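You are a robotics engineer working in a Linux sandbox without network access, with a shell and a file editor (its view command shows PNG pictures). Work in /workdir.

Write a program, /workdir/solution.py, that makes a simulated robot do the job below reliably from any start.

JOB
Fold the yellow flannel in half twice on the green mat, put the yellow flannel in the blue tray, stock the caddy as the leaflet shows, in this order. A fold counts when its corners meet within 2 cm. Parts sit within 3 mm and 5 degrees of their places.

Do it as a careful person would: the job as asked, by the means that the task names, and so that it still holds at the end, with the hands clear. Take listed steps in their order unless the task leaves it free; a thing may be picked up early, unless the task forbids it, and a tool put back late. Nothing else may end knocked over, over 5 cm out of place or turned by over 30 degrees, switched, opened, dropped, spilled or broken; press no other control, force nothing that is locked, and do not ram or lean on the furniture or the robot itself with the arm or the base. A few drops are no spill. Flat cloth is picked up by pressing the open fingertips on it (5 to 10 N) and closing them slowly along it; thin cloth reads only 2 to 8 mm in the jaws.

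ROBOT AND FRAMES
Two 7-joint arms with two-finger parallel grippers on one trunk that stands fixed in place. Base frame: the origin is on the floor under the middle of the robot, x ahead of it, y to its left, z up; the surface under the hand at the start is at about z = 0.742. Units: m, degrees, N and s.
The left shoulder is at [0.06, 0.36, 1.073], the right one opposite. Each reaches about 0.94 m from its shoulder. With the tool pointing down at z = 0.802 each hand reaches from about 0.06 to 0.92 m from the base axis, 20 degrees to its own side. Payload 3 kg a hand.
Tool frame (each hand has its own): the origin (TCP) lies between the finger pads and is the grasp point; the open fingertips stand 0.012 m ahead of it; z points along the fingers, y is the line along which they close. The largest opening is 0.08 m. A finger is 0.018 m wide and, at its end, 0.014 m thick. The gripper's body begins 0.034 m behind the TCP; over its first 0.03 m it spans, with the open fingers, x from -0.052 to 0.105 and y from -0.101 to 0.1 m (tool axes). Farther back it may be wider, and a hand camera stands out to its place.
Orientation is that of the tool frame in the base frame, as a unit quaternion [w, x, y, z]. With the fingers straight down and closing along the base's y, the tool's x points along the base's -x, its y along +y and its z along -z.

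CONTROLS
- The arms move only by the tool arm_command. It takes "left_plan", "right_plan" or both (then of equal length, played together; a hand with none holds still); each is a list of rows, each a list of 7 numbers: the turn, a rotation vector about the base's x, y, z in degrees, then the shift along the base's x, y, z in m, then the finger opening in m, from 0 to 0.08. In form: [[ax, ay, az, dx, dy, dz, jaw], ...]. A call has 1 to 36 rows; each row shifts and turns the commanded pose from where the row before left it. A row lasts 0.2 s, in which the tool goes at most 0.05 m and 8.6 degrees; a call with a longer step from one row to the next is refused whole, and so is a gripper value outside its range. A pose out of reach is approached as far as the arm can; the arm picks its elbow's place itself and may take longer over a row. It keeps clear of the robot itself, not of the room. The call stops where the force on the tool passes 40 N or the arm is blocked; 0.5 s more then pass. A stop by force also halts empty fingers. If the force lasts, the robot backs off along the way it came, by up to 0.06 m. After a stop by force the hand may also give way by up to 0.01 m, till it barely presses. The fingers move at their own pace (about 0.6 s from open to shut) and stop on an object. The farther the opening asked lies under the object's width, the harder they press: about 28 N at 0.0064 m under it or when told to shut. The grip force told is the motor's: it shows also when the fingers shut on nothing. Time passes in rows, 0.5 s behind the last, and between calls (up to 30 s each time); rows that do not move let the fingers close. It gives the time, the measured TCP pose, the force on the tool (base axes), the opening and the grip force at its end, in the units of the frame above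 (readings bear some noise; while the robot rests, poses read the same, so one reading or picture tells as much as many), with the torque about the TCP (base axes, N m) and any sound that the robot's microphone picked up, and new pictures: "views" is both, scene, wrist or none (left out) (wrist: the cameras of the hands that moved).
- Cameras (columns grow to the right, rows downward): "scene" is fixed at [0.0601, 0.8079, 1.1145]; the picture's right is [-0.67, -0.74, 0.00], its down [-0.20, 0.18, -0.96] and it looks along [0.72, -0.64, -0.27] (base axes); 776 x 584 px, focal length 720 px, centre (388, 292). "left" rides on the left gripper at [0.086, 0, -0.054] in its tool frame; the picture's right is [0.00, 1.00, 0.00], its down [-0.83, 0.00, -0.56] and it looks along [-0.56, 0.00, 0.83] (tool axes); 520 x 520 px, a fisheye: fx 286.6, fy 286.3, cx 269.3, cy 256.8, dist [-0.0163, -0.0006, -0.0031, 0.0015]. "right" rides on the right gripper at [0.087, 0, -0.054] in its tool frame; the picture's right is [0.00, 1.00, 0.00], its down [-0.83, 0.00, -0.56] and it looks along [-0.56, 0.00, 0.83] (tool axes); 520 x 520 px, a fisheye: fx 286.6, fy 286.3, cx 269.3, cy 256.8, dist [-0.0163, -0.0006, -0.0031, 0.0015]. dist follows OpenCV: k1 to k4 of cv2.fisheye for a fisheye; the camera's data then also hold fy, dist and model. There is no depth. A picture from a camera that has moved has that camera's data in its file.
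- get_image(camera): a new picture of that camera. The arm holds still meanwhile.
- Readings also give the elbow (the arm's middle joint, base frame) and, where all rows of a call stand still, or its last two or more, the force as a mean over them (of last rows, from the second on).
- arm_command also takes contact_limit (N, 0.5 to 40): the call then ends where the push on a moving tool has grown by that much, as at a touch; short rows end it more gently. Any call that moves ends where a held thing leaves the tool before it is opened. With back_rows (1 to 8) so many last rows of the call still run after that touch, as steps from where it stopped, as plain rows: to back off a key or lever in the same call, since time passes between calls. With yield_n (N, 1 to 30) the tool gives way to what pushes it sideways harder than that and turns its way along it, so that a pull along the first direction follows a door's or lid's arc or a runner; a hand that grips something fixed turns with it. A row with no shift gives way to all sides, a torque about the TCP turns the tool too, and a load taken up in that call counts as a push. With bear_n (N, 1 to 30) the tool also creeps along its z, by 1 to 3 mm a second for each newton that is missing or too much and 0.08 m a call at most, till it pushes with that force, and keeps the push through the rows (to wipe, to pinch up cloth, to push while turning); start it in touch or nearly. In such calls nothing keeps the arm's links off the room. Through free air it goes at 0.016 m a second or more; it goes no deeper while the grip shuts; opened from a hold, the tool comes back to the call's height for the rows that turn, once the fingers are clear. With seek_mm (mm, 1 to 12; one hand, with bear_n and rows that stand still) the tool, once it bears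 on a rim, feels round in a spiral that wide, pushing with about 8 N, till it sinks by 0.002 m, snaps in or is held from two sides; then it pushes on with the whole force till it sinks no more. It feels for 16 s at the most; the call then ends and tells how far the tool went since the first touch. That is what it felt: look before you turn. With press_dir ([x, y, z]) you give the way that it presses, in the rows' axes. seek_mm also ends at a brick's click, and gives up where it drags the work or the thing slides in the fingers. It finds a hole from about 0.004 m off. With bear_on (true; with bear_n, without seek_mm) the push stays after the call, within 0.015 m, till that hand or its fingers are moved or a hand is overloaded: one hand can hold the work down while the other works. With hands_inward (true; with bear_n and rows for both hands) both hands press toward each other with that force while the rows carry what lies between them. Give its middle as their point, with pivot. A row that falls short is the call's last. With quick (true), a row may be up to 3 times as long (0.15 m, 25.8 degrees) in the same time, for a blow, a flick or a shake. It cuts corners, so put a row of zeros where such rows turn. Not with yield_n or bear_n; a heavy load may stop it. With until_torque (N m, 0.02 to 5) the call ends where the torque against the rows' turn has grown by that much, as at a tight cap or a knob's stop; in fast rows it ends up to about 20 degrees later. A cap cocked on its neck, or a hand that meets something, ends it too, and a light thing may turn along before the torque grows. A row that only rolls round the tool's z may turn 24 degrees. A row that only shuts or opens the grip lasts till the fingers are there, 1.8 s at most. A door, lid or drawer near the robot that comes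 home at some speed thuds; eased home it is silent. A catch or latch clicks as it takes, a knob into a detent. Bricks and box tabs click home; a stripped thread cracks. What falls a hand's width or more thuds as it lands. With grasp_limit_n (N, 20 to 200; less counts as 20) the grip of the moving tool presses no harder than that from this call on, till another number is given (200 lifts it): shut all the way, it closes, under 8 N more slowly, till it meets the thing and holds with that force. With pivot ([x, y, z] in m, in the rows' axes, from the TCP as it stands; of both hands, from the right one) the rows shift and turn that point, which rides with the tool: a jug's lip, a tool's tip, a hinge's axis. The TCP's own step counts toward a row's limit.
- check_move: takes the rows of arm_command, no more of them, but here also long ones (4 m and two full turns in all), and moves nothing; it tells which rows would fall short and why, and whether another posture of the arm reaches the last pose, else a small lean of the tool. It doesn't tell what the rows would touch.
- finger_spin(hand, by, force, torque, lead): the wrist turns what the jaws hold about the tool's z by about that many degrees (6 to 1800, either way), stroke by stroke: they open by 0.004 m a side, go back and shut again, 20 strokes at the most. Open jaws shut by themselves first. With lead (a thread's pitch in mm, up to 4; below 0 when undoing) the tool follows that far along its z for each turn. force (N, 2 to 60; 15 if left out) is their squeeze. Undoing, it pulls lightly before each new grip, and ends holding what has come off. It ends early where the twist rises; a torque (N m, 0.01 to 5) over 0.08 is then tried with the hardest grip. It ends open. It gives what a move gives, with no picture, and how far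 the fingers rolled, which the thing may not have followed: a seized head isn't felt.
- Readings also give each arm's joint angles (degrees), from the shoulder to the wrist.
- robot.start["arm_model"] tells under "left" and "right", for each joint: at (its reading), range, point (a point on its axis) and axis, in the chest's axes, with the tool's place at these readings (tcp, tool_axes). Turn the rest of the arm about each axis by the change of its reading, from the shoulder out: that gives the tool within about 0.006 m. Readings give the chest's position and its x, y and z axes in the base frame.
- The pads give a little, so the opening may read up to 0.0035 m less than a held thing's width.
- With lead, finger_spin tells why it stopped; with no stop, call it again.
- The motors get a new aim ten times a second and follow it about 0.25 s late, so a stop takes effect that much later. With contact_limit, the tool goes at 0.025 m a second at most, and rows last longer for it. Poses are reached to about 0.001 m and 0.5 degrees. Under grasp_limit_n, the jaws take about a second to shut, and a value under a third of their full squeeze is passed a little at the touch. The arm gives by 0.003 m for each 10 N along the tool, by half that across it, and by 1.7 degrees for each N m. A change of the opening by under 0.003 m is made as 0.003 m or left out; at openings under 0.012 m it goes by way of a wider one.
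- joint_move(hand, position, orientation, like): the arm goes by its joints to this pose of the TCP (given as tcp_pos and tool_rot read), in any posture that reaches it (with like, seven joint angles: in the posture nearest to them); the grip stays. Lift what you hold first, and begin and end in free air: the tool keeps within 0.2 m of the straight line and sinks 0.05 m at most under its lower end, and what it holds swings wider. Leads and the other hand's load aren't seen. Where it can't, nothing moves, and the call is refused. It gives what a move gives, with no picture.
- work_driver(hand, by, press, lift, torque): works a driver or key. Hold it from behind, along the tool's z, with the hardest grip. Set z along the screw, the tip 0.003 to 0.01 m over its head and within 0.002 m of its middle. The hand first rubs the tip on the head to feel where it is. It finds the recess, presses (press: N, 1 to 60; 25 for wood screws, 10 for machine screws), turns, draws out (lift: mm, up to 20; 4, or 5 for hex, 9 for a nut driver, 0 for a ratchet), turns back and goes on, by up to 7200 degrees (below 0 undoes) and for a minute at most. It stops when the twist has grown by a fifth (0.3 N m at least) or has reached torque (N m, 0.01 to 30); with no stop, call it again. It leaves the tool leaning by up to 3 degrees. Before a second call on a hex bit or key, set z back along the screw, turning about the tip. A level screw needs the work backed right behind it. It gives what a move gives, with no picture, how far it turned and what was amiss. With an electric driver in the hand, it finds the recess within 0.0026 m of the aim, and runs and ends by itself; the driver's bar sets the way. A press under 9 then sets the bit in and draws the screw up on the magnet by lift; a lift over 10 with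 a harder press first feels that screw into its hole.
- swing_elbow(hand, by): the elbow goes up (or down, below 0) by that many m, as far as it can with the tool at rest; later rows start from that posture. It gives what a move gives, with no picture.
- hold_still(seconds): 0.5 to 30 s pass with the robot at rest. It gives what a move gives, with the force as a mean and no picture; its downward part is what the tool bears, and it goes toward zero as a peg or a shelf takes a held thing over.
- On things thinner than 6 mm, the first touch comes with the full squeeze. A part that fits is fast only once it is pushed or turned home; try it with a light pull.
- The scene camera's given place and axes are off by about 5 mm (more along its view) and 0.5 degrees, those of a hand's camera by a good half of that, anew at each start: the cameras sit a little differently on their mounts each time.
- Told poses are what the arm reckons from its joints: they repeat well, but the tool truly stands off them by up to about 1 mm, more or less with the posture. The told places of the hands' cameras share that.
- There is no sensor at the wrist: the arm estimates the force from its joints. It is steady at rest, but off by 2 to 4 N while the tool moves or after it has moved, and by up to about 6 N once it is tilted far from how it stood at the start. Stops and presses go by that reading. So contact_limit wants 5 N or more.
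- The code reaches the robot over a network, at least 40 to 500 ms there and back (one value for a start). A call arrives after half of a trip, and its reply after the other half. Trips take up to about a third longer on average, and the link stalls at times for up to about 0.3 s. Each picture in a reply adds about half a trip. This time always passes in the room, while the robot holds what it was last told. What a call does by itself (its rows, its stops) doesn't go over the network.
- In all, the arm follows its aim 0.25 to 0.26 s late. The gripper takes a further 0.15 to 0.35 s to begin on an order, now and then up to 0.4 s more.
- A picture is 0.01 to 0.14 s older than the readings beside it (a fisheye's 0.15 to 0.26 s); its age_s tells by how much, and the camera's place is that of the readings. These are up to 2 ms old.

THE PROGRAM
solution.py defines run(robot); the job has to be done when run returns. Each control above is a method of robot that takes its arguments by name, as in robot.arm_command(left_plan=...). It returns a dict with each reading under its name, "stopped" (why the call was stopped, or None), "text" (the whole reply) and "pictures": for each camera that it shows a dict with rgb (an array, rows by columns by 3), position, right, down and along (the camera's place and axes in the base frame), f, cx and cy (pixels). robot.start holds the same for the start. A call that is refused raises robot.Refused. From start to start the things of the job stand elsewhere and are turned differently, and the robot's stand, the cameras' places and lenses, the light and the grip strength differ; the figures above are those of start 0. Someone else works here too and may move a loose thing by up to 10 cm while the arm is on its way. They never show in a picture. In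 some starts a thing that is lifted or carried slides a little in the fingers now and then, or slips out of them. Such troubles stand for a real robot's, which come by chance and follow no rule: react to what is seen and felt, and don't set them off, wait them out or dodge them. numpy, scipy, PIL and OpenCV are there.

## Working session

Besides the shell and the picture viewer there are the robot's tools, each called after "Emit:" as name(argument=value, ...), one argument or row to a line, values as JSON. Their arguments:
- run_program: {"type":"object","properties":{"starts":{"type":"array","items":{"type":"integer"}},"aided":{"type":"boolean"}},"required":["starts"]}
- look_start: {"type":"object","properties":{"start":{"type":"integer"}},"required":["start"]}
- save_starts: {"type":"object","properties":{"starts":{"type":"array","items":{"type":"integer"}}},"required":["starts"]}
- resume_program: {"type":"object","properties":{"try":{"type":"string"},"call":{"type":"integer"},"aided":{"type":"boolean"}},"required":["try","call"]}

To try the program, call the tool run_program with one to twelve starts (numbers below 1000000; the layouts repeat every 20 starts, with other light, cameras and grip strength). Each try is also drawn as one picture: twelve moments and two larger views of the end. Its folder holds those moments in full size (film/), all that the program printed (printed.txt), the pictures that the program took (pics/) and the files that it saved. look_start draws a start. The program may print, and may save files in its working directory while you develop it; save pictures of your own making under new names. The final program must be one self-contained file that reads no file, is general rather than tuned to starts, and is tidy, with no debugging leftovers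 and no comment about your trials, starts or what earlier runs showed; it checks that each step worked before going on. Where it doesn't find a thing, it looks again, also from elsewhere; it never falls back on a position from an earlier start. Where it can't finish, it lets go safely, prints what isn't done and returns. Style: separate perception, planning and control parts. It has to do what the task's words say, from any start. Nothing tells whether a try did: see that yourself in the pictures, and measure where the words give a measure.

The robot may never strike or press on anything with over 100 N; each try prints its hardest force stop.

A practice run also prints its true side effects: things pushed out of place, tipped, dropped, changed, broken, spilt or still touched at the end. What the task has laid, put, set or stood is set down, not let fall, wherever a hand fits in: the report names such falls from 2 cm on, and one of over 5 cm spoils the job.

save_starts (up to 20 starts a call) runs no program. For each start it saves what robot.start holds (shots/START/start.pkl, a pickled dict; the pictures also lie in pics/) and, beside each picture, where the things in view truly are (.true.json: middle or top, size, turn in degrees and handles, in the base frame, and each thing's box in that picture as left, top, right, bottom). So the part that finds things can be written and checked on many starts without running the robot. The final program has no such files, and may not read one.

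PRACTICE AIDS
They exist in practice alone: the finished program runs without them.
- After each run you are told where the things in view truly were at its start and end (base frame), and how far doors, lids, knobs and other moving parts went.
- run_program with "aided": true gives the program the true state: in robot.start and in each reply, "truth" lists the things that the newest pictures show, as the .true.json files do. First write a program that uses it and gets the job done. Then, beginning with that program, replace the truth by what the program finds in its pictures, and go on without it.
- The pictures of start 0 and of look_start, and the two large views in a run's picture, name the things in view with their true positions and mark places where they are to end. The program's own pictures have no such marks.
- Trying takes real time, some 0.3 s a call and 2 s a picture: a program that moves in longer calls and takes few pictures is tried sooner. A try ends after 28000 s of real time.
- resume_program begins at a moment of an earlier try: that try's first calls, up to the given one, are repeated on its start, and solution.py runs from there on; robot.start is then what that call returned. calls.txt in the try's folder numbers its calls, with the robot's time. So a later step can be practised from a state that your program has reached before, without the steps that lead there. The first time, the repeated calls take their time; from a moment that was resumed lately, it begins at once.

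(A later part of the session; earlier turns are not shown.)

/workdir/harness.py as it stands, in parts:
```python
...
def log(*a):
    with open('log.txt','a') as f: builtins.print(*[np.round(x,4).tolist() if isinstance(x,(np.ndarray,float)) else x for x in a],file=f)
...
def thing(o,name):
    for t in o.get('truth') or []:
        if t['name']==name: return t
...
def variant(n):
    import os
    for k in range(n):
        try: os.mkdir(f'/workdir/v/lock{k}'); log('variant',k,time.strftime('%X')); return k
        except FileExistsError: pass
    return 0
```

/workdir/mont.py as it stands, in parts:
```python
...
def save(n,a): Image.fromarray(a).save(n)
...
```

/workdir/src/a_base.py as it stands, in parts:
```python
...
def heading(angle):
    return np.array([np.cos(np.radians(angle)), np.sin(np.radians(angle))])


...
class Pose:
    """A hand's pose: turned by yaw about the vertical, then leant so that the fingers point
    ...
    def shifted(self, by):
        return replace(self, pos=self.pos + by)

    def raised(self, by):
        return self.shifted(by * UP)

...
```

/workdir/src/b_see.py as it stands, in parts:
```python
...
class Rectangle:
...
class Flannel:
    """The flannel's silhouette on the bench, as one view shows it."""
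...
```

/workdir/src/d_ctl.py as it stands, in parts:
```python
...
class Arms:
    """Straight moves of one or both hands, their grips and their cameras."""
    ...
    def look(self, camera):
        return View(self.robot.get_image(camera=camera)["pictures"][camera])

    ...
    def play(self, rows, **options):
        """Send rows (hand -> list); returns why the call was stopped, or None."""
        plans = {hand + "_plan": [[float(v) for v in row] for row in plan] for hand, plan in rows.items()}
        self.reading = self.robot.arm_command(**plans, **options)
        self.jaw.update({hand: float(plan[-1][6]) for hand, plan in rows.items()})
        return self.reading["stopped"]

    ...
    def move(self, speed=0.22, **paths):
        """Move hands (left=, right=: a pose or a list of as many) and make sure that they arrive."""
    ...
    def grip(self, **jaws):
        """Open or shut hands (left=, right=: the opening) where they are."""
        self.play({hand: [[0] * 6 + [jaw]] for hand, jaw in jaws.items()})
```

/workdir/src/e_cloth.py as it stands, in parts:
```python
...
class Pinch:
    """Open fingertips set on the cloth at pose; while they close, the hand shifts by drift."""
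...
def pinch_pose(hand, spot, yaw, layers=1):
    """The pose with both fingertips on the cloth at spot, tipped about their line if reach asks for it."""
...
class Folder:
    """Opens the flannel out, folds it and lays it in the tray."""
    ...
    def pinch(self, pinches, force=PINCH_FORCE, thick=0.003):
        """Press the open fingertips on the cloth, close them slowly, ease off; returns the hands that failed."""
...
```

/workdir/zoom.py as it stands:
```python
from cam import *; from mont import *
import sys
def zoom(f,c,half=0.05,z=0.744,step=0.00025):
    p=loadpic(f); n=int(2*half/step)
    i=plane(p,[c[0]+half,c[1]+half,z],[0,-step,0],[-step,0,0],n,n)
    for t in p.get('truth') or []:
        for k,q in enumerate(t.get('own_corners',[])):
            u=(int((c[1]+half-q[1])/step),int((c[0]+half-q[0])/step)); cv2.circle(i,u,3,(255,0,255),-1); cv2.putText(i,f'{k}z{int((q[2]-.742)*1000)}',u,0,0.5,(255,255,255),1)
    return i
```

```bash
cd /workdir; cat src/d_ctl.py src/e_cloth.py src/z_run.py harness.py
```

```text
# ======================================================================================
# Control: moving the hands
# ======================================================================================

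class Arms:
    """Straight moves of one or both hands, their grips and their cameras."""

    ROWS, MOST_TURN = 36, 8.0

    def __init__(self, robot):
        self.robot = robot
        self.reading = robot.start
        self.jaw = {hand: 0.0 if self.reading[hand + "_gripper_force"] > 8 else JAW_MAX for hand in HANDS}

    def pose(self, hand):
        pos = np.array(self.reading[hand + "_tcp_pos"], float)
        w, x, y, z = self.reading[hand + "_tool_rot"]
        roll = self.reading[hand + "_joint angles"][6] * (1 if hand == "left" else -1)
        return Pose.from_rotation(pos, Rotation.from_quat([x, y, z, w]), bearing(hand, pos) + roll)

    def width(self, hand):
        return float(self.reading[hand + "_gripper_width"])

    def force(self, hand):
        return np.array(self.reading.get(hand + "_mean force", self.reading[hand + "_ft_force"]), float)

    def torque(self, hand):
        return np.array(self.reading[hand + "_torque"], float)

    def look(self, camera):
        return View(self.robot.get_image(camera=camera)["pictures"][camera])

    def wait(self, seconds):
        self.reading = self.robot.hold_still(seconds=seconds)

    def play(self, rows, **options):
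        """Send rows (hand -> list); returns why the call was stopped, or None."""
        plans = {hand + "_plan": [[float(v) for v in row] for row in plan] for hand, plan in rows.items()}
        self.reading = self.robot.arm_command(**plans, **options)
        self.jaw.update({hand: float(plan[-1][6]) for hand, plan in rows.items()})
        return self.reading["stopped"]

    def rows_along(self, paths, speed):
        """Rows that take the hands through their waypoints in step, at this speed in m/s."""
        now = {hand: self.pose(hand) for hand in paths}
        rows = {hand: [] for hand in paths}
        for goals in zip(*paths.values()):
            legs = {hand: (now[hand], goal) for hand, goal in zip(paths, goals)}
            count = max(max(np.linalg.norm(b.pos - a.pos) / (0.2 * speed),
                            np.hypot(b.yaw - a.yaw, 1.2 * np.linalg.norm(b.lean - a.lean)) / self.MOST_TURN)
                        for a, b in legs.values())
            count = max(1, int(np.ceil(count)))
            for hand, (a, b) in legs.items():
                poses = [a.blend(b, k / count) for k in range(count + 1)]
                rows[hand] += [[*(q.rotation * p.rotation.inv()).as_rotvec(degrees=True), *(q.pos - p.pos), self.jaw[hand]]
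                               for p, q in zip(poses, poses[1:])]
                now[hand] = b
        return rows

    def move(self, speed=0.22, **paths):
        """Move hands (left=, right=: a pose or a list of as many) and make sure that they arrive."""
        paths = {hand: path if isinstance(path, list) else [path] for hand, path in paths.items()}
        rows = self.rows_along(paths, speed)
        for first in range(0, len(next(iter(rows.values()))), self.ROWS):
            stopped = self.play({hand: plan[first:first + self.ROWS] for hand, plan in rows.items()})
            if stopped:
                raise Trouble(stopped)
        for hand, path in paths.items():
            if np.linalg.norm(self.pose(hand).pos - path[-1].pos) > 0.012:
                raise Trouble(f"the {hand} hand fell short of {np.round(path[-1].pos, 3)}")

    def grip(self, **jaws):
        """Open or shut hands (left=, right=: the opening) where they are."""
        self.play({hand: [[0] * 6 + [jaw]] for hand, jaw in jaws.items()})


# ======================================================================================
# Planning: grips on the flannel
# ======================================================================================

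PINCH_JAW, PINCH_FORCE = 0.042, 9.0
CLOTH_WIDTH = 0.0008        # shut jaws that read more than this hold cloth
EDGE_INSET, SIDE_INSET = 0.011, 0.02    # where the outer fingertip stands from a corner's two edges
DOWN = [0.0, 0.0, -1.0]


@dataclass(frozen=True, eq=False)
class Pinch:
    """Open fingertips set on the cloth at pose; while they close, the hand shifts by drift."""
    pose: Pose
    jaw: float = PINCH_JAW
    drift: np.ndarray = field(default_factory=lambda: np.zeros(2))


def pinch_pose(hand, spot, yaw, layers=1):
    """The pose with both fingertips on the cloth at spot, tipped about their line if reach asks for it."""
    for tilt in range(0, 29, 2):
        sin, cos = np.sin(np.radians(tilt)), np.cos(np.radians(tilt))
        ahead = TIP_AHEAD * sin - (FINGER_HALF_WIDTH - 0.003) * cos * min(tilt / 6, 1)
        height = TIP_AHEAD * cos + (FINGER_HALF_WIDTH - 0.003) * sin
        pose = Pose(at(spot - ahead * heading(yaw), MAT_Z + 0.002 * layers + height), yaw, tilt * heading(yaw))
        if stretch(hand, pose) < EASY_STRETCH + 0.005:
            return pose
    return None


def edge_pinch(hand, tip, along, inward, jaw=PINCH_JAW):
    """The pinch at a corner that raises a ridge along one of its edges; the inner finger stands still."""
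    yaw = (-90 if hand == "left" else 90) + wrap(angle_of(along) - (-90 if hand == "left" else 90))
    pose = pinch_pose(hand, tip + SIDE_INSET * along + (EDGE_INSET + jaw / 2) * inward, yaw)
    return None if pose is None else Pinch(pose, jaw, jaw / 2 * inward)


def plan_pinch(hand, flannel, target, yaws, jaw=PINCH_JAW, margin=0.008):
    """The pinch nearest to target that has both fingertips on the cloth; earlier yaws are preferred."""
    offsets = 0.002 * np.moveaxis(np.mgrid[-35:36, -35:36], 0, -1).reshape(-1, 2)
    spots, best = target + offsets, None
    for rank, yaw in enumerate(yaws):
        span = (jaw / 2 + 0.004) * left_of(heading(yaw))
        room = np.min([flannel.inside_by(spots + share * span) for share in (-1, 0, 1)], axis=0)
        cost = np.linalg.norm(offsets, axis=1) + 10 * np.maximum(margin - room, 0) + 0.001 * rank
        index = np.argmin(cost)
        pose = pinch_pose(hand, spots[index], yaw)
        if pose is not None and (best is None or cost[index] < best[0]):
            best = cost[index], pose
    if best is None:
        raise Trouble(f"the flannel is out of the {hand} hand's reach")
    return best[1]


def yaws_about(yaw, spread=45):
    return [yaw + turn for turn in sorted(range(-spread, spread + 1, 15), key=abs)]


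# ======================================================================================
# Control: the flannel
# ======================================================================================

class Folder:
    """Opens the flannel out, folds it and lays it in the tray."""

    def __init__(self, arms, mat):
        self.arms, self.mat = arms, mat
        self.near = mat.middle[0] - mat.size[0] / 2     # x of the mat's edge on the robot's side
        self.lane = mat.middle[1] - 0.025               # y along which the flannel is laid

    def spot(self, ahead, aside, height):
        return np.array([self.near + ahead, self.lane + aside, MAT_Z + height])

    def hover(self, hand, ahead, aside, height, yaw=0.0):
        return reaching(hand, self.spot(ahead, aside, height), yaw)

    def park(self, hand):
        return self.hover(hand, -0.03, 0.36 if hand == "left" else -0.36, 0.26)

    def see(self, hand):
        return Flannel(self.arms.look(hand), self.mat.middle)

    def holds(self, hand):
        return self.arms.jaw[hand] == 0 and self.arms.width(hand) > CLOTH_WIDTH

    def pinch(self, pinches, force=PINCH_FORCE, thick=0.003):
        """Press the open fingertips on the cloth, close them slowly, ease off; returns the hands that failed."""
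        arms = self.arms
        arms.jaw.update({hand: p.jaw for hand, p in pinches.items()})
        arms.move(**{hand: [p.pose.raised(0.07), p.pose.raised(thick + 0.01), p.pose.raised(thick)]
                     for hand, p in pinches.items()})
        self.press(pinches, force, 6)
        self.level(pinches, force)
        for _ in range(3):
            rows = {}
            for hand, p in pinches.items():
                gap = max(arms.width(hand), 0.0)
                rows[hand] = [[0, 0, 0, *(p.drift * gap / p.jaw / 7), 1e-4, width]
                              for width in [*np.linspace(gap, min(gap, 0.011), 6)[1:], 0, 0]]
            if not arms.play(rows, bear_n=force, press_dir=DOWN):
                break
            arms.jaw.update({hand: max(arms.width(hand), 0.0) for hand in pinches})
            self.press(pinches, force, 4)
        arms.play({hand: [[0, 0, 0, 0, 0, 0.001, 0]] * 4 + [[0, 0, 0, 0, 0, 0.003, 0]] * 3 for hand in pinches})
        return [hand for hand in pinches if not self.holds(hand)]

    def press(self, hands, force, rows):
        self.arms.play({hand: [[0] * 6 + [self.arms.jaw[hand]]] * rows for hand in hands}, bear_n=force, press_dir=DOWN)

    def level(self, pinches, force):
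        """Roll the pressing hands until both fingertips bear a share of the load."""
        for _ in range(3):
            turns = {}
            for hand, p in pinches.items():
                axis = at(heading(p.pose.yaw), 0)
                share = self.arms.torque(hand) @ axis / (force * (p.jaw / 2 + 0.007))
                turns[hand] = 1.2 * np.sign(share) * axis * (abs(share) > 0.7)
                note("share", hand, share)
            if not any(turn.any() for turn in turns.values()):
                return
            self.arms.play({hand: [[*turn / 2, 0, 0, 0, pinches[hand].jaw]] * 2 + [[0] * 6 + [pinches[hand].jaw]] * 3
                            for hand, turn in turns.items()}, bear_n=force, press_dir=DOWN)

    def unpinch(self, pinches, force=5.0):
        """Undo pinches with the fingertips bearing lightly, so that their ridges are smoothed out."""
        self.press(pinches, force, 5)
        self.arms.play({hand: [[0, 0, 0, *(-p.drift / 8), 1e-4, width] for width in np.linspace(0, p.jaw, 9)[1:]]
                        + [[0, 0, 0, 0, 0, 1e-4, p.jaw]] for hand, p in pinches.items()}, bear_n=force, press_dir=DOWN)
        self.arms.move(speed=0.12, **{hand: self.arms.pose(hand).raised(0.06) for hand in pinches})

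    def let_go(self, *hands, rise=0.07):
        self.arms.grip(**dict.fromkeys(hands, PINCH_JAW))
        self.arms.move(speed=0.12, **{hand: self.arms.pose(hand).raised(rise) for hand in hands})

    def take(self, hand, lookout, choose, yaws, thick=0.003):
        """Look from lookout, pinch the place that choose picks on the flannel; tries again after a miss."""
        for attempt in range(4):
            self.arms.jaw[hand] = JAW_MAX
            self.arms.move(**{hand: lookout})
            flannel = self.see(hand)
            jaw = PINCH_JAW + 0.006 * attempt
            pose = plan_pinch(hand, flannel, choose(flannel), yaws, jaw, 0.008 + 0.002 * attempt)
            if not self.pinch({hand: pose}, jaw, PINCH_FORCE + min(attempt, 1), thick):
                return pose
            self.let_go(hand)
        raise Trouble(f"the {hand} hand gets no hold of the flannel")

    def trail_out(self):
        """Let the flannel hang from the right hand and draw it out over the mat: it ends in a corner."""
        arms = self.arms
        yaw = bearing("right", self.spot(0.13, 0, 0))
        arms.move(speed=0.2, right=[arms.pose("right").raised(0.1), self.hover("right", 0.13, 0.10, 0.47, yaw)])
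        arms.wait(0.8)
        arms.move(speed=0.15, right=[self.hover("right", 0.13, aside, height, yaw)
                                     for aside, height in ((-0.08, 0.29), (-0.26, 0.13), (-0.31, 0.12))])

    def both(self, ahead, height, left, right):
        return dict(left=self.hover("left", ahead, left, height), right=self.hover("right", ahead, right, height))

    def carry(self, stations, left, right, speed=0.13):
        """Move both hands, at these sideways places, through (ahead, height) stations."""
        steps = [self.both(ahead, height, left, right) for ahead, height in stations]
        self.arms.move(speed=speed, **{hand: [step[hand] for step in steps] for hand in HANDS})

    def open_out(self):
        arms = self.arms
        arms.move(left=self.park("left"))
        self.take("right", self.hover("right", 0.13, 0, 0.26), lambda f: f.farthest(unit([-0.3, -1])),
                  yaws_about(15), thick=0.01)
        self.trail_out()
        pose = self.take("left", self.hover("left", 0.17, 0.04, 0.22), lambda f: f.farthest([0, 1]), yaws_about(-30, 30),
                         thick=0.005)
        span = np.linalg.norm(pose.pos - arms.pose("right").pos) - 0.005
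        note("span", span)
        left, right = 0.16, 0.16 - span
        self.carry([(0.08, 0.15), (0.05, 0.29)], left, right, 0.18)
        arms.wait(0.8)
        self.carry([(0.17, 0.15), (0.25, 0.07), (0.27, 0.06)], left, right)
        self.let_go("right")
        held = arms.pose("left").pos[:2]
        self.take("right", self.hover("right", 0.09, -0.1, 0.22), lambda f: f.farthest([-1, 0]), yaws_about(-45, 15))
        arms.move(**{hand: arms.pose(hand).raised(0.06) for hand in HANDS})
        self.carry([(0.1, 0.2), (0.05, 0.345)], 0.125, -0.125, 0.18)
        arms.wait(0.8)
        self.arms.look("scene")
        self.carry([(0.17, 0.17), (0.27, 0.06), (0.28, 0.03)], 0.125, -0.125)
        self.let_go(*HANDS)
        arms.jaw["right"] = JAW_MAX
        arms.move(left=[arms.pose("left").raised(0.06), self.park("left")],
                  right=[arms.pose("right").raised(0.06), self.hover("right", 0.11, 0, 0.26)])
        return self.see("right")


def locate_mat(arms):
    arms.move(left=Pose(np.array([0.48, 0.36, 1.03])), right=Pose(np.array([0.62, -0.08, 1.06])))
    return find_mat(arms.look("right"))


def run(robot):
    arms = Arms(robot)
    mat = locate_mat(arms)
    note("mat", mat.middle, mat.size, mat.yaw)
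    flannel = Folder(arms, mat).open_out()
    print("edges", len(flannel.free_edges()), round(flannel.area / 0.09, 2))
"""Development wrapper: logs every call and keeps the flannel's views."""
import glob, time, builtins, traceback, numpy as np, cv2, types, sys, pickle, json
from PIL import Image
def log(*a):
    with open('log.txt','a') as f: builtins.print(*[np.round(x,4).tolist() if isinstance(x,(np.ndarray,float)) else x for x in a],file=f)
def build():
    return ''.join(open(f).read() for f in sorted(glob.glob('/workdir/src/*.py')))
def load():
    m=types.ModuleType('sol'); sys.modules['sol']=m; m.note=log
    src=build(); open('sol_used.py','w').write(src) if 'runs' in __import__('os').getcwd() else None
    import linecache; linecache.cache['sol.py']=(len(src),None,src.splitlines(True),'sol.py')
    exec(compile(src,'sol.py','exec'),m.__dict__); return m
def thing(o,name):
    for t in o.get('truth') or []:
        if t['name']==name: return t
class Proxy:
    def __init__(s,r): s._r=r; s.start=r.start; s.Refused=r.Refused; s.n=0; s.last=r.start; s.read=r.start; s.pic=None
    def __getattr__(s,name):
        def f(**kw):
            t=time.time(); s.n+=1
            fr=[x.name for x in traceback.extract_stack() if x.filename=='sol.py' and x.name not in('play','run','<lambda>')]
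            try: o=getattr(s._r,name)(**kw)
            except Exception as e: log(f'[{s.n}] {name} REFUSED',e,kw); raise
            s.last=o
            if 'left_tcp_pos' in o: s.read=o
            ex={k:v for k,v in kw.items() if not k.endswith('_plan')}
            for c,p in o.get('pictures',{}).items():
                Image.fromarray(p['rgb']).save(f'c{s.n:03d}_{c}.png')
                json.dump({**{k:(v.tolist() if hasattr(v,'tolist') else v) for k,v in p.items() if k!='rgb'},'truth':o.get('truth'),'pose':{k:v for k,v in getattr(s,'read',{}).items() if k.startswith(c+'_')}},open(f'c{s.n:03d}_{c}.json','w'))
            fl=thing(o,'yellow flannel') if name=='get_image' else None
            log(f"[{s.n}] {'>'.join(fr[-3:])} t={o.get('clock','')} r={time.time()-t:.0f}",ex or '',('STOP '+o['stopped'][:90]) if o.get('stopped') else '',
                *[f"{h[0]}:{o[h+'_tcp_pos']} F{o[h+'_ft_force']} w{o[h+'_gripper_width']} g{o[h+'_gripper_force']}" for h in('left','right') if h+'_plan' in kw],
                *( [fl['own_corners'],fl['lies_open']] if fl else []),*[v for k,v in o.items() if 'sound' in k or 'heard' in k])
            return o
        return f
def draw(m,f,truth,label):
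    i=np.clip(f.plan.image,0,255).astype(np.uint8).copy(); P=lambda p: tuple(int(round(v)) for v in ((np.array(p[:2])-f.plan.low)/f.plan.step)[::-1])
    for p in f.outline[::3]: cv2.circle(i,P(p),0,(0,0,255),-1)
    for c in f.corners(): cv2.circle(i,P(c.tip),5,(255,255,255) if c.square else (0,0,0),1)
    for a,b in f.free_edges(): cv2.line(i,P(a.tip),P(b.tip),(0,255,255),1)
    i=i[::-1,::-1].copy(); H,W=i.shape[:2]
    if truth:
        for k,c in enumerate(truth['own_corners']):
            q=P(c); q=(W-1-q[0],H-1-q[1]); cv2.circle(i,q,3,(255,0,255),-1); cv2.putText(i,f'{k}z{int((c[2]-0.742)*1000)}',q,0,0.6,(255,255,255),1)
    return i[90:-70,90:-70]
def setup(robot):
    m=load(); p=Proxy(robot); init=m.Flannel.__init__
    def wrapped(self,*a,**k):
        init(self,*a,**k); Image.fromarray(draw(m,self,thing(p.last,'yellow flannel'),'')).save(f'top{p.n:03d}.png')
    m.Flannel.__init__=wrapped
    return m,p
def run(robot,f=None):
    m,p=setup(robot)
    try: (f or (lambda m,p:m.run(p)))(m,p)
    except Exception as e:
        log(traceback.format_exc()); print('EXC',repr(e)[:200],'at call',p.n)
def variant(n):
    import os
    for k in range(n):
        try: os.mkdir(f'/workdir/v/lock{k}'); log('variant',k,time.strftime('%X')); return k
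        except FileExistsError: pass
    return 0
```

```bash
cd /workdir; cat solution.py; cat zv.py lg.sh; ls runs | tail -30; cat runs/019_start16/solution.py 2>/dev/null | head -60; ls runs/019_start16
```

```text
import sys; sys.path.insert(0,'/workdir')
import harness, numpy as np, time
from harness import log
from dataclasses import replace
def f(m,p):
    A=m.Arms(p); mat=m.Rectangle(np.array([0.758,-0.12]),np.array([0.41,0.42]),0); F=m.Folder(A,mat)
    def survey(x,y):
        A.jaw['right']=0.08
        A.move(right=[A.pose('right').raised(0.1),m.Pose(np.array([x-0.05,y,0.742+0.2]))])
        return m.Flannel(A.look('right'),np.array([x,y]))
    A.look('right')
    c=np.array(harness.thing(p.last,'yellow flannel')['own_corners']); c2=c[c[:,1]<-0.15].mean(0)[:2]; c1=c[c[:,1]>-0.15].mean(0)[:2]
    J=lambda: log(A.reading['right_joint angles'],A.reading['right_elbow'])
    def T(xy,z,yaw,lean,gap):
        P=m.Pose(np.zeros(3),yaw,np.array(lean,float)); ax=P.axes
        return P.shifted(m.at(xy,z)-0.012*ax[:,2]+gap/2*ax[:,1])
    d=m.heading(45); A.jaw['right']=j=0.08
    S=lambda s,z,l=20,g=j:T(c2+s*d,z,-45,l*d,g)
    A.move(right=[S(-0.015,0.80),S(-0.015,0.75)]); J()
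    A.move(speed=0.05,right=[S(-0.014,0.724),S(0.005,0.725)]); A.look('right')
    A.move(speed=0.04,right=[S(0.012,0.738),S(0.018,0.749),S(0.034,0.75,15)]); A.look('right')
    n=A.pose('right').axes[:,1]
    A.play({'right':[[0,0,0,*(-n*j/2/6),w] for w in (0.066,0.052,0.038,0.024,0.011,0)]+[[0]*7]*2}); A.look('right')
    a0=c2+0.034*d; a1=c1+0.034*m.heading(-45); mid=(a0+a1)/2; R=(a1-a0)/2
    def arc(a):
        s=np.sin(np.radians(a)); return T(mid-R*np.cos(np.radians(a)),0.75+0.004*a/180+1.0*np.linalg.norm(R)*s,-45+a/2,[10+12*s,10*np.cos(np.radians(a))],0)
    A.move(speed=0.15,right=[arc(a) for a in range(15,91,15)]); A.look('scene'); J()
    A.move(speed=0.15,right=[arc(a) for a in range(105,136,15)]); A.look('scene')
    A.move(speed=0.15,right=[arc(a) for a in (150,165,180)]); A.look('scene'); A.look('right'); J()
    n=A.pose('right').axes[:,1]*[1,1,0]
    A.play({'right':[[0,0,0,*(n*0.007+[0,0,0.002]),w] for w in (0.014,0.028,0.042,0.056)]+[[0]*6+[0.056]]*2})
    survey(0.62,-0.08); A.look('scene')
def run(robot): harness.run(robot,f)
from zoom import *
import glob,sys
d=glob.glob(f'runs/{sys.argv[1]}*')[0]+'/'; S=int(sys.argv[3])
ims=[]
for f in sorted(glob.glob(d+'c[0-9]*.png')):
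    n=f.split('/')[-1][1:4]; i=np.array(Image.open(f)); p=loadpic(f)
    t=[t for t in p['truth'] if t['name']=='yellow flannel']
    if glob.glob(d+f'top{n}.png') and t: i=zoom(f,t[0]['centre'],0.125,0.746,0.25/S)
    elif 'scene' in f and t:
        u,v=project(p,np.array(t[0]['centre'])).ravel().astype(int); u=np.clip(u,80,690); i=cv2.resize(i[v-90:v+70,u-80:u+80],(S,S),interpolation=cv2.INTER_CUBIC)
    else: i=cv2.resize(i[130:460,100:430],(S,S))
    i=i.copy(); cv2.putText(i,n,(5,22),0,0.8,(255,0,255),2); ims.append(i)
save('v/a.png',mont(ims,int(sys.argv[2]),1))
#!/bin/bash
cut -c1-${2:-250} /workdir/runs/$1*/log.txt | sed -E "s/, 'press_dir.*\]\}/}/; s/ r=[0-9]+//; s/\{'camera': (.*)\}/\1/; s/, /,/g"
006_start16
007_start16
008_start16
009_start1
009_start10
009_start16
009_start19
009_start2
009_start4
009_start6
009_start9
010_start1
011_start1
012_start16
013_start16
014_start16
015_start16
016_start16
017_start16
018_start16
019_start16
020_start16
021_start16
022_start16
023_start16
024_start16
025_start16
026_start16
027_start16
028_start16
import sys; sys.path.insert(0,'/workdir')
import harness, numpy as np, time
from harness import log
from dataclasses import replace
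def f(m,p):
    V=harness.variant(3)
    A=m.Arms(p); mat=m.Rectangle(np.array([0.758,-0.12]),np.array([0.41,0.42]),0); F=m.Folder(A,mat)
    def survey(y=0):
        A.jaw['right']=0.08
        A.move(right=[A.pose('right').raised(0.06),F.hover('right',0.08,y,0.17)])
        return F.see('right')
    def scoop(edge,inward,yaw,jaw=0.032,out=0.006,drift=0.5):
        edge=np.array(edge); inward=np.array(inward,float)
        pose=m.pinch_pose('right',edge+(jaw/2-out)*inward,yaw,1)
        pose=replace(pose,lean=pose.lean+1.8*inward)
        P={'right':m.Pinch(pose,jaw,jaw*drift*inward)}
        A.move(right=pose.raised(0.08))
        log('failed',F.pinch(P))
        A.look('right')
    A.move(left=m.Pose(np.array([0.45,0.45,1.05])))
    X=[0.64,0.667,0.667][V]
    scoop((X,-0.298),(0,1),0,jaw=[0.032,0.024,0.032][V])
    Q=lambda y,h,l=0:m.Pose(np.array([X,y,0.742+h]),0,np.array([0,l]))
    if V==2:
        A.move(speed=0.12,right=[Q(-0.25,0.07,15),Q(-0.145,0.145,0),Q(-0.06,0.1,-20),Q(-0.01,0.045,-22),Q(0.0,0.03,-22)]); A.look('scene')
        A.grip(right=0.025)
        A.move(speed=0.1,right=Q(0.05,0.04,-22))
    else:
        A.move(speed=0.12,right=[Q(-0.25,0.07),Q(-0.145,0.145),Q(-0.06,0.09),Q(-0.01,0.03),Q(-0.008,0.022)]); A.look('scene')
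        A.grip(right=0.02)
        A.move(speed=0.1,right=Q(0.03,0.019))
    fl=survey(0.08); A.look('scene')
    c=np.array(harness.thing(p.last,'yellow flannel')['own_corners']); top=c[np.argmax(c[:,2])]
    P=m.Pose(np.array([top[0]+0.008,top[1]-0.008,0.742+0.017]))
    A.jaw['right']=0.012
    A.move(right=[P.raised(0.06),P]); F.press(['right'],4,4)
    survey(0.08); log(time.strftime('%X'))
def run(robot): harness.run(robot,f)
c007_right.json
c007_right.png
c009_scene.json
c009_scene.png
c013_right.json
c013_right.png
c014_scene.json
c014_scene.png
c018_right.json
c018_right.png
calls.txt
film
film.png
log.txt
pics
printed.txt
sol_used.py
solution.py
top013.png
top018.png
```

```bash
cd /workdir; rm -rf v/lock*; cat > solution.py <<'E'
import sys; sys.path.insert(0,'/workdir')
import harness, numpy as np, time
from harness import log
from dataclasses import replace
def f(m,p):
    V=harness.variant(3)
    A=m.Arms(p); mat=m.Rectangle(np.array([0.758,-0.12]),np.array([0.41,0.42]),0); F=m.Folder(A,mat)
    def survey(x,y):
        A.jaw['right']=0.08
        A.move(right=[A.pose('right').raised(0.08),m.Pose(np.array([x-0.05,y,0.742+0.17]))])
        return m.Flannel(A.look('right'),np.array([x,y]))
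    def corners(): return np.array(harness.thing(p.last,'yellow flannel')['own_corners'])
    def scoop(tip,inward,yaw,jaw,out=0.008):
        pose=m.pinch_pose('right',tip+(jaw/2-out)*inward,yaw,1)
        pose=replace(pose,lean=pose.lean+1.8*inward)
        P={'right':m.Pinch(pose,jaw,jaw*0.5*inward)}
        A.move(right=pose.raised(0.08))
        log('failed',F.pinch(P)); A.look('right')
    A.move(left=m.Pose(np.array([0.45,0.45,1.05])))
    A.look('right'); c=corners(); R=c[c[:,1]<-0.15][:,:2]; L=c[c[:,1]>-0.15][:,:2]
    tr=R.min(0); tl=np.array([L[:,0].min(),L[:,1].max()])
    if V==0:
        d=m.heading(-45); scoop(tl,d,45,0.055)
        P=A.pose('right'); A.move(speed=0.1,right=P.shifted(m.at(0.02*d,0.04))); A.look('right'); A.look('scene')
        A.move(speed=0.1,right=P); A.play({'right':[[0,0,0,*(-d*0.055/8),0,w] for w in (0.014,0.028,0.042,0.056)]+[[0]*6+[0.056]]*2})
        survey(0.66,-0.05)
    else:
        d=m.heading(45); j=0.055; scoop(tr,d,-45,j)
        a0=A.pose('right').pos[:2]; g=(a0-tr)@d; a1=tl+g*m.heading(-45); mid=(a0+a1)/2; H=(a1-a0)/2
        def arc(a):
            s=np.sin(np.radians(a)); return m.Pose(m.at(mid-H*np.cos(np.radians(a)),0.742+0.018+0.004*a/180+np.linalg.norm(H)*s),-45+a/2)
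        A.move(speed=0.15,right=[arc(a) for a in range(15,91,15)]); A.look('scene')
        A.move(speed=0.15,right=[arc(a) for a in (105,120,135)]); A.look('scene')
        A.move(speed=0.15,right=[arc(a) for a in (150,165,180)]); A.look('scene'); A.look('right')
        n=-m.heading(-45)
        A.play({'right':[[0,0,0,*(n*0.007),0.001,w] for w in (0.014,0.028,0.042,0.056)]+[[0]*6+[0.056]]*2})
        survey(0.66,-0.06); A.look('scene')
def run(robot): harness.run(robot,f)
E
```

```text
(no output)
```

Emit:
resume_program(
  try="015_start16",
  call=94,
  aided=true,
)

```text
start 16: the program ran to its end; ended at 219 s after 15 calls; force stops 0; side effects: none; picture: runs/029_start16/film.png
truly, at the start (base frame, m): yellow flannel middle [0.71, -0.179, 0.763], its own corners [[0.667, -0.08, 0.743], [0.755, -0.17, 0.743], [0.656, -0.277, 0.743], [0.766, -0.172, 0.773]], 20% lying open; green mat top [0.758, -0.12, 0.742], turned -90.0 degrees; tray top [0.728, -0.46, 0.744], turned -90.0 degrees; polishing caddy middle [0.844, 0.282, 0.756], turned -105.0 degrees; polish bottle middle [0.718, 0.316, 0.783], turned -35.0 degrees; large felt bob middle [0.679, 0.244, 0.771], turned -51.0 degrees; small felt bob middle [0.682, 0.125, 0.773], turned 137.0 degrees; compound bar middle [0.593, 0.26, 0.767], turned -9.0 degrees; compound bar middle [0.585, 0.2, 0.767], turned 28.0 degrees; compound bar middle [0.796, 0.129, 0.767], turned -141.0 degrees; blue tray middle [0.728, -0.46, 0.755], turned -90.0 degrees
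truly, at the end (base frame, m): yellow flannel middle [0.661, -0.139, 0.745], its own corners [[0.597, 0.017, 0.744], [0.587, -0.288, 0.743], [0.591, -0.302, 0.743], [0.604, 0.001, 0.743]], 50% lying open; green mat top [0.758, -0.12, 0.742], turned -90.0 degrees; tray top [0.728, -0.46, 0.744], turned -90.0 degrees; polishing caddy middle [0.844, 0.282, 0.756], turned -105.0 degrees; polish bottle middle [0.718, 0.316, 0.783], turned -35.0 degrees; large felt bob middle [0.679, 0.244, 0.771], turned -51.0 degrees; small felt bob middle [0.682, 0.125, 0.773], turned 137.0 degrees; compound bar middle [0.593, 0.26, 0.767], turned -9.0 degrees; compound bar middle [0.585, 0.2, 0.767], turned 28.0 degrees; compound bar middle [0.796, 0.129, 0.767], turned -141.0 degrees
```

Emit:
resume_program(
  try="015_start16",
  call=94,
  aided=true,
)

```text
start 16: the program ran to its end; ended at 225 s after 20 calls; force stops 0; side effects: none; picture: runs/030_start16/film.png
truly, at the start (base frame, m): yellow flannel middle [0.71, -0.179, 0.763], its own corners [[0.667, -0.08, 0.743], [0.755, -0.17, 0.743], [0.656, -0.277, 0.743], [0.766, -0.172, 0.773]], 20% lying open; green mat top [0.758, -0.12, 0.742], turned -90.0 degrees; tray top [0.728, -0.46, 0.744], turned -90.0 degrees; polishing caddy middle [0.844, 0.282, 0.756], turned -105.0 degrees; polish bottle middle [0.718, 0.316, 0.783], turned -35.0 degrees; large felt bob middle [0.679, 0.244, 0.771], turned -51.0 degrees; small felt bob middle [0.682, 0.125, 0.773], turned 137.0 degrees; compound bar middle [0.593, 0.26, 0.767], turned -9.0 degrees; compound bar middle [0.585, 0.2, 0.767], turned 28.0 degrees; compound bar middle [0.796, 0.129, 0.767], turned -141.0 degrees; blue tray middle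 [0.728, -0.46, 0.755], turned -90.0 degrees
truly, at the end (base frame, m): yellow flannel middle [0.652, -0.062, 0.752], its own corners [[0.587, 0.017, 0.744], [0.614, -0.01, 0.759], [0.621, -0.002, 0.766], [0.59, 0.014, 0.743]], 24% lying open; green mat top [0.758, -0.12, 0.742], turned -90.0 degrees; tray top [0.728, -0.46, 0.744], turned -90.0 degrees; polishing caddy middle [0.844, 0.282, 0.756], turned -105.0 degrees; polish bottle middle [0.718, 0.316, 0.783], turned -35.0 degrees; large felt bob middle [0.679, 0.244, 0.771], turned -51.0 degrees; small felt bob middle [0.682, 0.125, 0.773], turned 137.0 degrees; compound bar middle [0.593, 0.26, 0.767], turned -9.0 degrees; compound bar middle [0.585, 0.2, 0.767], turned 28.0 degrees; compound bar middle [0.796, 0.129, 0.767], turned -141.0 degrees; blue tray middle [0.728, -0.46, 0.755], turned -90.0 degrees
```

```bash
cd /workdir; ./lg.sh 029 200 | grep -E "look|share|failed|STOP|Trace"; ./lg.sh 030 200 | grep -E "look|share|failed|STOP|Trace"; python zv.py 029 5 300; cp v/a.png v/b.png; python zv.py 030 4 330; python -c "
from PIL import Image
a=Image.open('v/b.png');b=Image.open('v/a.png');c=Image.new('RGB',(max(a.width,b.width),a.height+b.height));c.paste(a,(0,0));c.paste(b,(0,a.height));c.save('v/a.png')"
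```

```text
[2] look t= 'right'  [[0.591,0.02,0.743],[0.589,-0.293,0.743],[0.591,-0.302,0.743],[0.59,0.013,0.743]] 0.5
share right 0.1822
failed []
[8] look t= 'right'  [[0.623,-0.013,0.753],[0.587,-0.288,0.743],[0.591,-0.302,0.743],[0.62,-0.016,0.753]] 0.49
[10] look t= 'right'  [[0.637,-0.027,0.793],[0.587,-0.288,0.743],[0.591,-0.302,0.743],[0.634,-0.031,0.793]] 0.46
[11] look t= 'scene'  [[0.637,-0.027,0.793],[0.587,-0.288,0.743],[0.591,-0.302,0.743],[0.634,-0.03,0.793]] 0.47
[15] look t= 'right'  [[0.597,0.017,0.744],[0.587,-0.288,0.743],[0.591,-0.302,0.743],[0.604,0.001,0.743]] 0.5
[2] look t= 'right'  [[0.591,0.02,0.743],[0.589,-0.293,0.743],[0.591,-0.302,0.743],[0.59,0.013,0.743]] 0.5
share right -0.7971
share right 0.4555
failed []
[9] look t= 'right'  [[0.587,0.016,0.744],[0.617,-0.265,0.753],[0.622,-0.27,0.753],[0.59,0.013,0.743]] 0.49
[11] look t= 'scene'  [[0.587,0.017,0.744],[0.617,-0.142,0.876],[0.623,-0.142,0.876],[0.59,0.013,0.743]] 0.32
[13] look t= 'scene'  [[0.587,0.017,0.744],[0.618,-0.053,0.84],[0.624,-0.051,0.84],[0.59,0.013,0.743]] 0.25
[15] look t= 'scene'  [[0.587,0.017,0.744],[0.62,-0.017,0.751],[0.624,-0.013,0.751],[0.59,0.013,0.743]] 0.24
[16] look t= 'right'  [[0.587,0.017,0.744],[0.62,-0.017,0.751],[0.624,-0.013,0.751],[0.59,0.013,0.743]] 0.24
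[19] look t= 'right'  [[0.587,0.017,0.744],[0.614,-0.01,0.759],[0.621,-0.002,0.766],[0.59,0.014,0.743]] 0.24
[20] look t= 'scene'  [[0.587,0.017,0.744],[0.614,-0.01,0.759],[0.621,-0.002,0.766],[0.59,0.014,0.743]] 0.24
```

View /workdir/v/a.png

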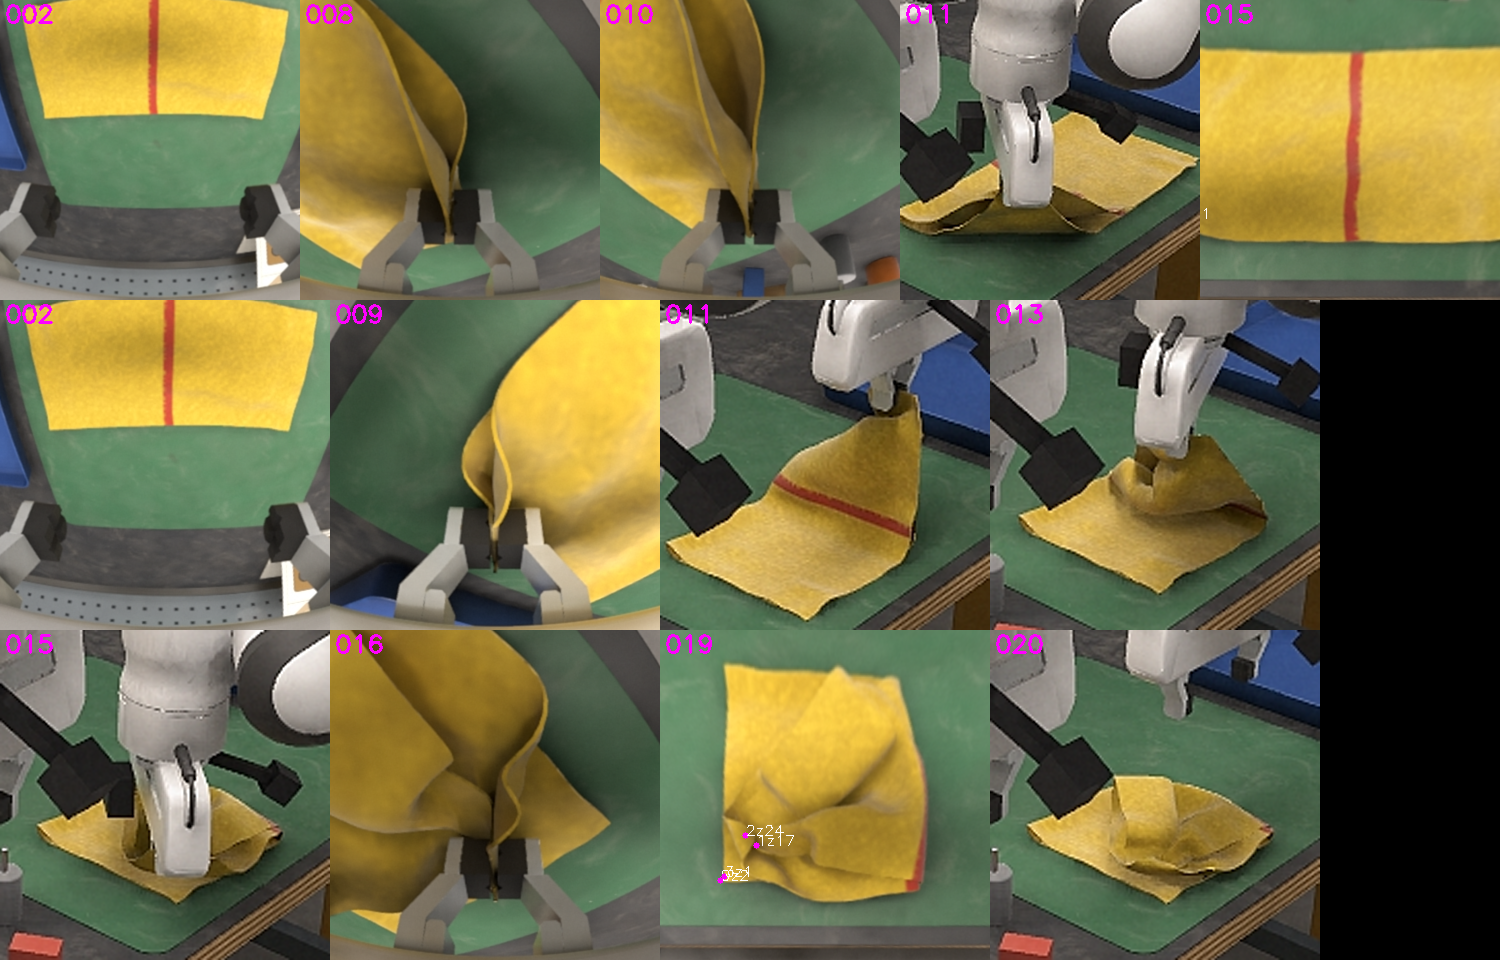

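```bash
cd /workdir; rm -rf v/lock*; cat > solution.py <<'E'
import sys; sys.path.insert(0,'/workdir')
import harness, numpy as np, time
from harness import log
from dataclasses import replace
def f(m,p):
    V=harness.variant(3)
    A=m.Arms(p); mat=m.Rectangle(np.array([0.758,-0.12]),np.array([0.41,0.42]),0); F=m.Folder(A,mat)
    def survey(x,y):
        A.jaw['right']=0.08
        A.move(right=[A.pose('right').raised(0.08),m.Pose(np.array([x-0.05,y,0.742+0.17]))])
        return m.Flannel(A.look('right'),np.array([x,y]))
    def corners(): return np.array(harness.thing(p.last,'yellow flannel')['own_corners'])
    def scoop(tip,inward,yaw,jaw,out=0.005,lean=1.8,thick=0.003):
        pose=m.pinch_pose('right',tip+(jaw/2-out)*inward,yaw,1)
        pose=replace(pose,lean=pose.lean+lean*inward)
        P={'right':m.Pinch(pose,jaw,jaw*0.5*inward)}
        A.move(right=pose.raised(0.08))
        log('failed',F.pinch(P,thick=thick)); A.look('right')
    if V==0:
        fl=survey(0.67,-0.06); o=fl.outline; x=fl.middle[0]; s=o[abs(o[:,0]-x)<0.01]; y=s[:,1].min(); log('crease',x,y)
        scoop(np.array([x,y]),np.array([0,1.]),0,0.04,0.004,4,0.008)
        Q=lambda x,y,z:m.Pose(np.array([x,y,z]))
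        A.move(speed=0.1,right=[Q(x+0.01,y-0.04,0.785),Q(0.72,-0.29,0.80),Q(0.728,-0.40,0.80)]); A.look('scene')
        A.move(speed=0.1,right=[Q(0.728,-0.48,0.79)]); A.look('scene')
        A.move(speed=0.06,right=[Q(0.728,-0.535,0.78),Q(0.728,-0.535,0.766)]); A.look('scene')
        A.play({'right':[[0,0,0,0,0.003,0.001,w] for w in (0.014,0.022,0.03)]+[[0]*6+[0.03]]*2})
        A.move(speed=0.08,right=A.pose('right').raised(0.05))
        survey(0.728,-0.46); A.look('scene')
    else:
        A.move(left=m.Pose(np.array([0.45,0.45,1.05])))
        X=0.64; scoop(np.array([X,0.018]),np.array([0,-1.]),0,0.042)
        Q=lambda y,h:m.Pose(np.array([X-0.008*min(1,(0.018-y)/0.3),y,0.742+h]))
        A.move(speed=0.12,right=[Q(-0.04,0.07),Q(-0.14,0.135),Q(-0.21,0.09),Q(-0.255,0.03),Q(-0.258,0.022)]); A.look('scene'); A.look('right')
        A.grip(right=0.02)
        A.move(speed=0.1,right=Q(-0.31,0.020))
        survey(0.66,-0.22); A.look('scene')
def run(robot): harness.run(robot,f)
E
cat > two.sh <<'E'
#!/bin/bash
# two.sh cols size runs...
cd /workdir; c=$1; s=$2; shift 2; k=0
for r in "$@"; do echo "== $r"; ./lg.sh $r 200 | grep -E "look|failed|STOP|Trace|Error|Trouble|^[a-r]" ; python zv.py $r $c $s; cp v/a.png v/p$k.png; k=$((k+1)); done
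python - $k <<'P'
import sys
from PIL import Image
I=[Image.open(f'v/p{k}.png') for k in range(int(sys.argv[1]))]
c=Image.new('RGB',(max(i.width for i in I),sum(i.height for i in I))); y=0
for i in I: c.paste(i,(0,y)); y+=i.height
c.save('v/a.png')
P
E
chmod +x two.sh
```

```text
(no output)
```

Emit:
resume_program(
  try="019_start16",
  call=111,
  aided=true,
)

```text
start 16: the program ran to its end; ended at 250 s after 19 calls; force stops 0; side effects: none; picture: runs/031_start16/film.png
truly, at the start (base frame, m): yellow flannel middle [0.71, -0.179, 0.763], its own corners [[0.667, -0.08, 0.743], [0.755, -0.17, 0.743], [0.656, -0.277, 0.743], [0.766, -0.172, 0.773]], 20% lying open; green mat top [0.758, -0.12, 0.742], turned -90.0 degrees; tray top [0.728, -0.46, 0.744], turned -90.0 degrees; polishing caddy middle [0.844, 0.282, 0.756], turned -105.0 degrees; polish bottle middle [0.718, 0.316, 0.783], turned -35.0 degrees; large felt bob middle [0.679, 0.244, 0.771], turned -51.0 degrees; small felt bob middle [0.682, 0.125, 0.773], turned 137.0 degrees; compound bar middle [0.593, 0.26, 0.767], turned -9.0 degrees; compound bar middle [0.585, 0.2, 0.767], turned 28.0 degrees; compound bar middle [0.796, 0.129, 0.767], turned -141.0 degrees; blue tray middle [0.728, -0.46, 0.755], turned -90.0 degrees
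truly, at the end (base frame, m): yellow flannel middle [0.723, -0.473, 0.748], its own corners [[0.65, -0.395, 0.747], [0.66, -0.394, 0.762], [0.65, -0.407, 0.76], [0.653, -0.393, 0.745]], 26% lying open; green mat top [0.758, -0.12, 0.742], turned -90.0 degrees; tray top [0.728, -0.46, 0.744], turned -90.0 degrees; polishing caddy middle [0.844, 0.282, 0.756], turned -105.0 degrees; polish bottle middle [0.718, 0.316, 0.783], turned -35.0 degrees; large felt bob middle [0.679, 0.244, 0.771], turned -51.0 degrees; small felt bob middle [0.682, 0.125, 0.773], turned 137.0 degrees; compound bar middle [0.593, 0.26, 0.767], turned -9.0 degrees; compound bar middle [0.585, 0.2, 0.767], turned 28.0 degrees; compound bar middle [0.796, 0.129, 0.767], turned -141.0 degrees; blue tray middle [0.728, -0.46, 0.755], turned -90.0 degrees
```

Emit:
resume_program(
  try="015_start16",
  call=94,
  aided=true,
)

```text
start 16: the program ran to its end; ended at 221 s after 15 calls; force stops 0; side effects: none; picture: runs/032_start16/film.png
truly, at the start (base frame, m): yellow flannel middle [0.71, -0.179, 0.763], its own corners [[0.667, -0.08, 0.743], [0.755, -0.17, 0.743], [0.656, -0.277, 0.743], [0.766, -0.172, 0.773]], 20% lying open; green mat top [0.758, -0.12, 0.742], turned -90.0 degrees; tray top [0.728, -0.46, 0.744], turned -90.0 degrees; polishing caddy middle [0.844, 0.282, 0.756], turned -105.0 degrees; polish bottle middle [0.718, 0.316, 0.783], turned -35.0 degrees; large felt bob middle [0.679, 0.244, 0.771], turned -51.0 degrees; small felt bob middle [0.682, 0.125, 0.773], turned 137.0 degrees; compound bar middle [0.593, 0.26, 0.767], turned -9.0 degrees; compound bar middle [0.585, 0.2, 0.767], turned 28.0 degrees; compound bar middle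 [0.796, 0.129, 0.767], turned -141.0 degrees; blue tray middle [0.728, -0.46, 0.755], turned -90.0 degrees
truly, at the end (base frame, m): yellow flannel middle [0.656, -0.231, 0.748], its own corners [[0.594, -0.334, 0.762], [0.585, -0.288, 0.743], [0.591, -0.302, 0.743], [0.606, -0.296, 0.763]], 26% lying open; green mat top [0.758, -0.12, 0.742], turned -90.0 degrees; tray top [0.728, -0.46, 0.744], turned -90.0 degrees; polishing caddy middle [0.844, 0.282, 0.756], turned -105.0 degrees; polish bottle middle [0.718, 0.316, 0.783], turned -35.0 degrees; large felt bob middle [0.679, 0.244, 0.771], turned -51.0 degrees; small felt bob middle [0.682, 0.125, 0.773], turned 137.0 degrees; compound bar middle [0.593, 0.26, 0.767], turned -9.0 degrees; compound bar middle [0.585, 0.2, 0.767], turned 28.0 degrees; compound bar middle [0.796, 0.129, 0.767], turned -141.0 degrees; blue tray middle [0.728, -0.46, 0.755], turned -90.0 degrees
```

```bash
cd /workdir; ./two.sh 5 290 031 032
```

```text
== 031
[2] look t= 'right'  [[0.587,0.016,0.744],[0.598,0.031,0.754],[0.594,0.029,0.754],[0.59,0.013,0.743]] 0.26
crease 0.6665 -0.13
failed []
[8] look t= 'right'  [[0.587,0.02,0.744],[0.598,0.035,0.753],[0.593,0.028,0.755],[0.59,0.013,0.743]] 0.24
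[10] look t= 'scene'  [[0.642,-0.272,0.743],[0.652,-0.263,0.757],[0.649,-0.276,0.758],[0.644,-0.269,0.743]] 0.24
[12] look t= 'scene'  [[0.647,-0.354,0.757],[0.657,-0.36,0.771],[0.647,-0.365,0.762],[0.651,-0.353,0.757]] 0.23
[14] look t= 'scene'  [[0.65,-0.395,0.747],[0.66,-0.394,0.762],[0.65,-0.407,0.76],[0.653,-0.393,0.745]] 0.25
[18] look t= 'right'  [[0.65,-0.395,0.747],[0.66,-0.394,0.762],[0.65,-0.407,0.76],[0.653,-0.393,0.745]] 0.26
[19] look t= 'scene'  [[0.65,-0.395,0.747],[0.66,-0.394,0.762],[0.65,-0.407,0.76],[0.653,-0.393,0.745]] 0.26
== 032
failed []
[7] look t= 'right'  [[0.602,-0.007,0.75],[0.587,-0.285,0.743],[0.591,-0.302,0.743],[0.614,-0.001,0.743]] 0.48
[9] look t= 'scene'  [[0.594,-0.244,0.754],[0.587,-0.285,0.743],[0.591,-0.302,0.743],[0.613,-0.232,0.762]] 0.27
[10] look t= 'right'  [[0.593,-0.244,0.755],[0.587,-0.285,0.743],[0.591,-0.302,0.743],[0.613,-0.233,0.761]] 0.27
[14] look t= 'right'  [[0.594,-0.334,0.762],[0.585,-0.288,0.743],[0.591,-0.302,0.743],[0.606,-0.296,0.763]] 0.26
[15] look t= 'scene'  [[0.594,-0.334,0.762],[0.585,-0.288,0.743],[0.591,-0.302,0.743],[0.606,-0.296,0.763]] 0.26
```

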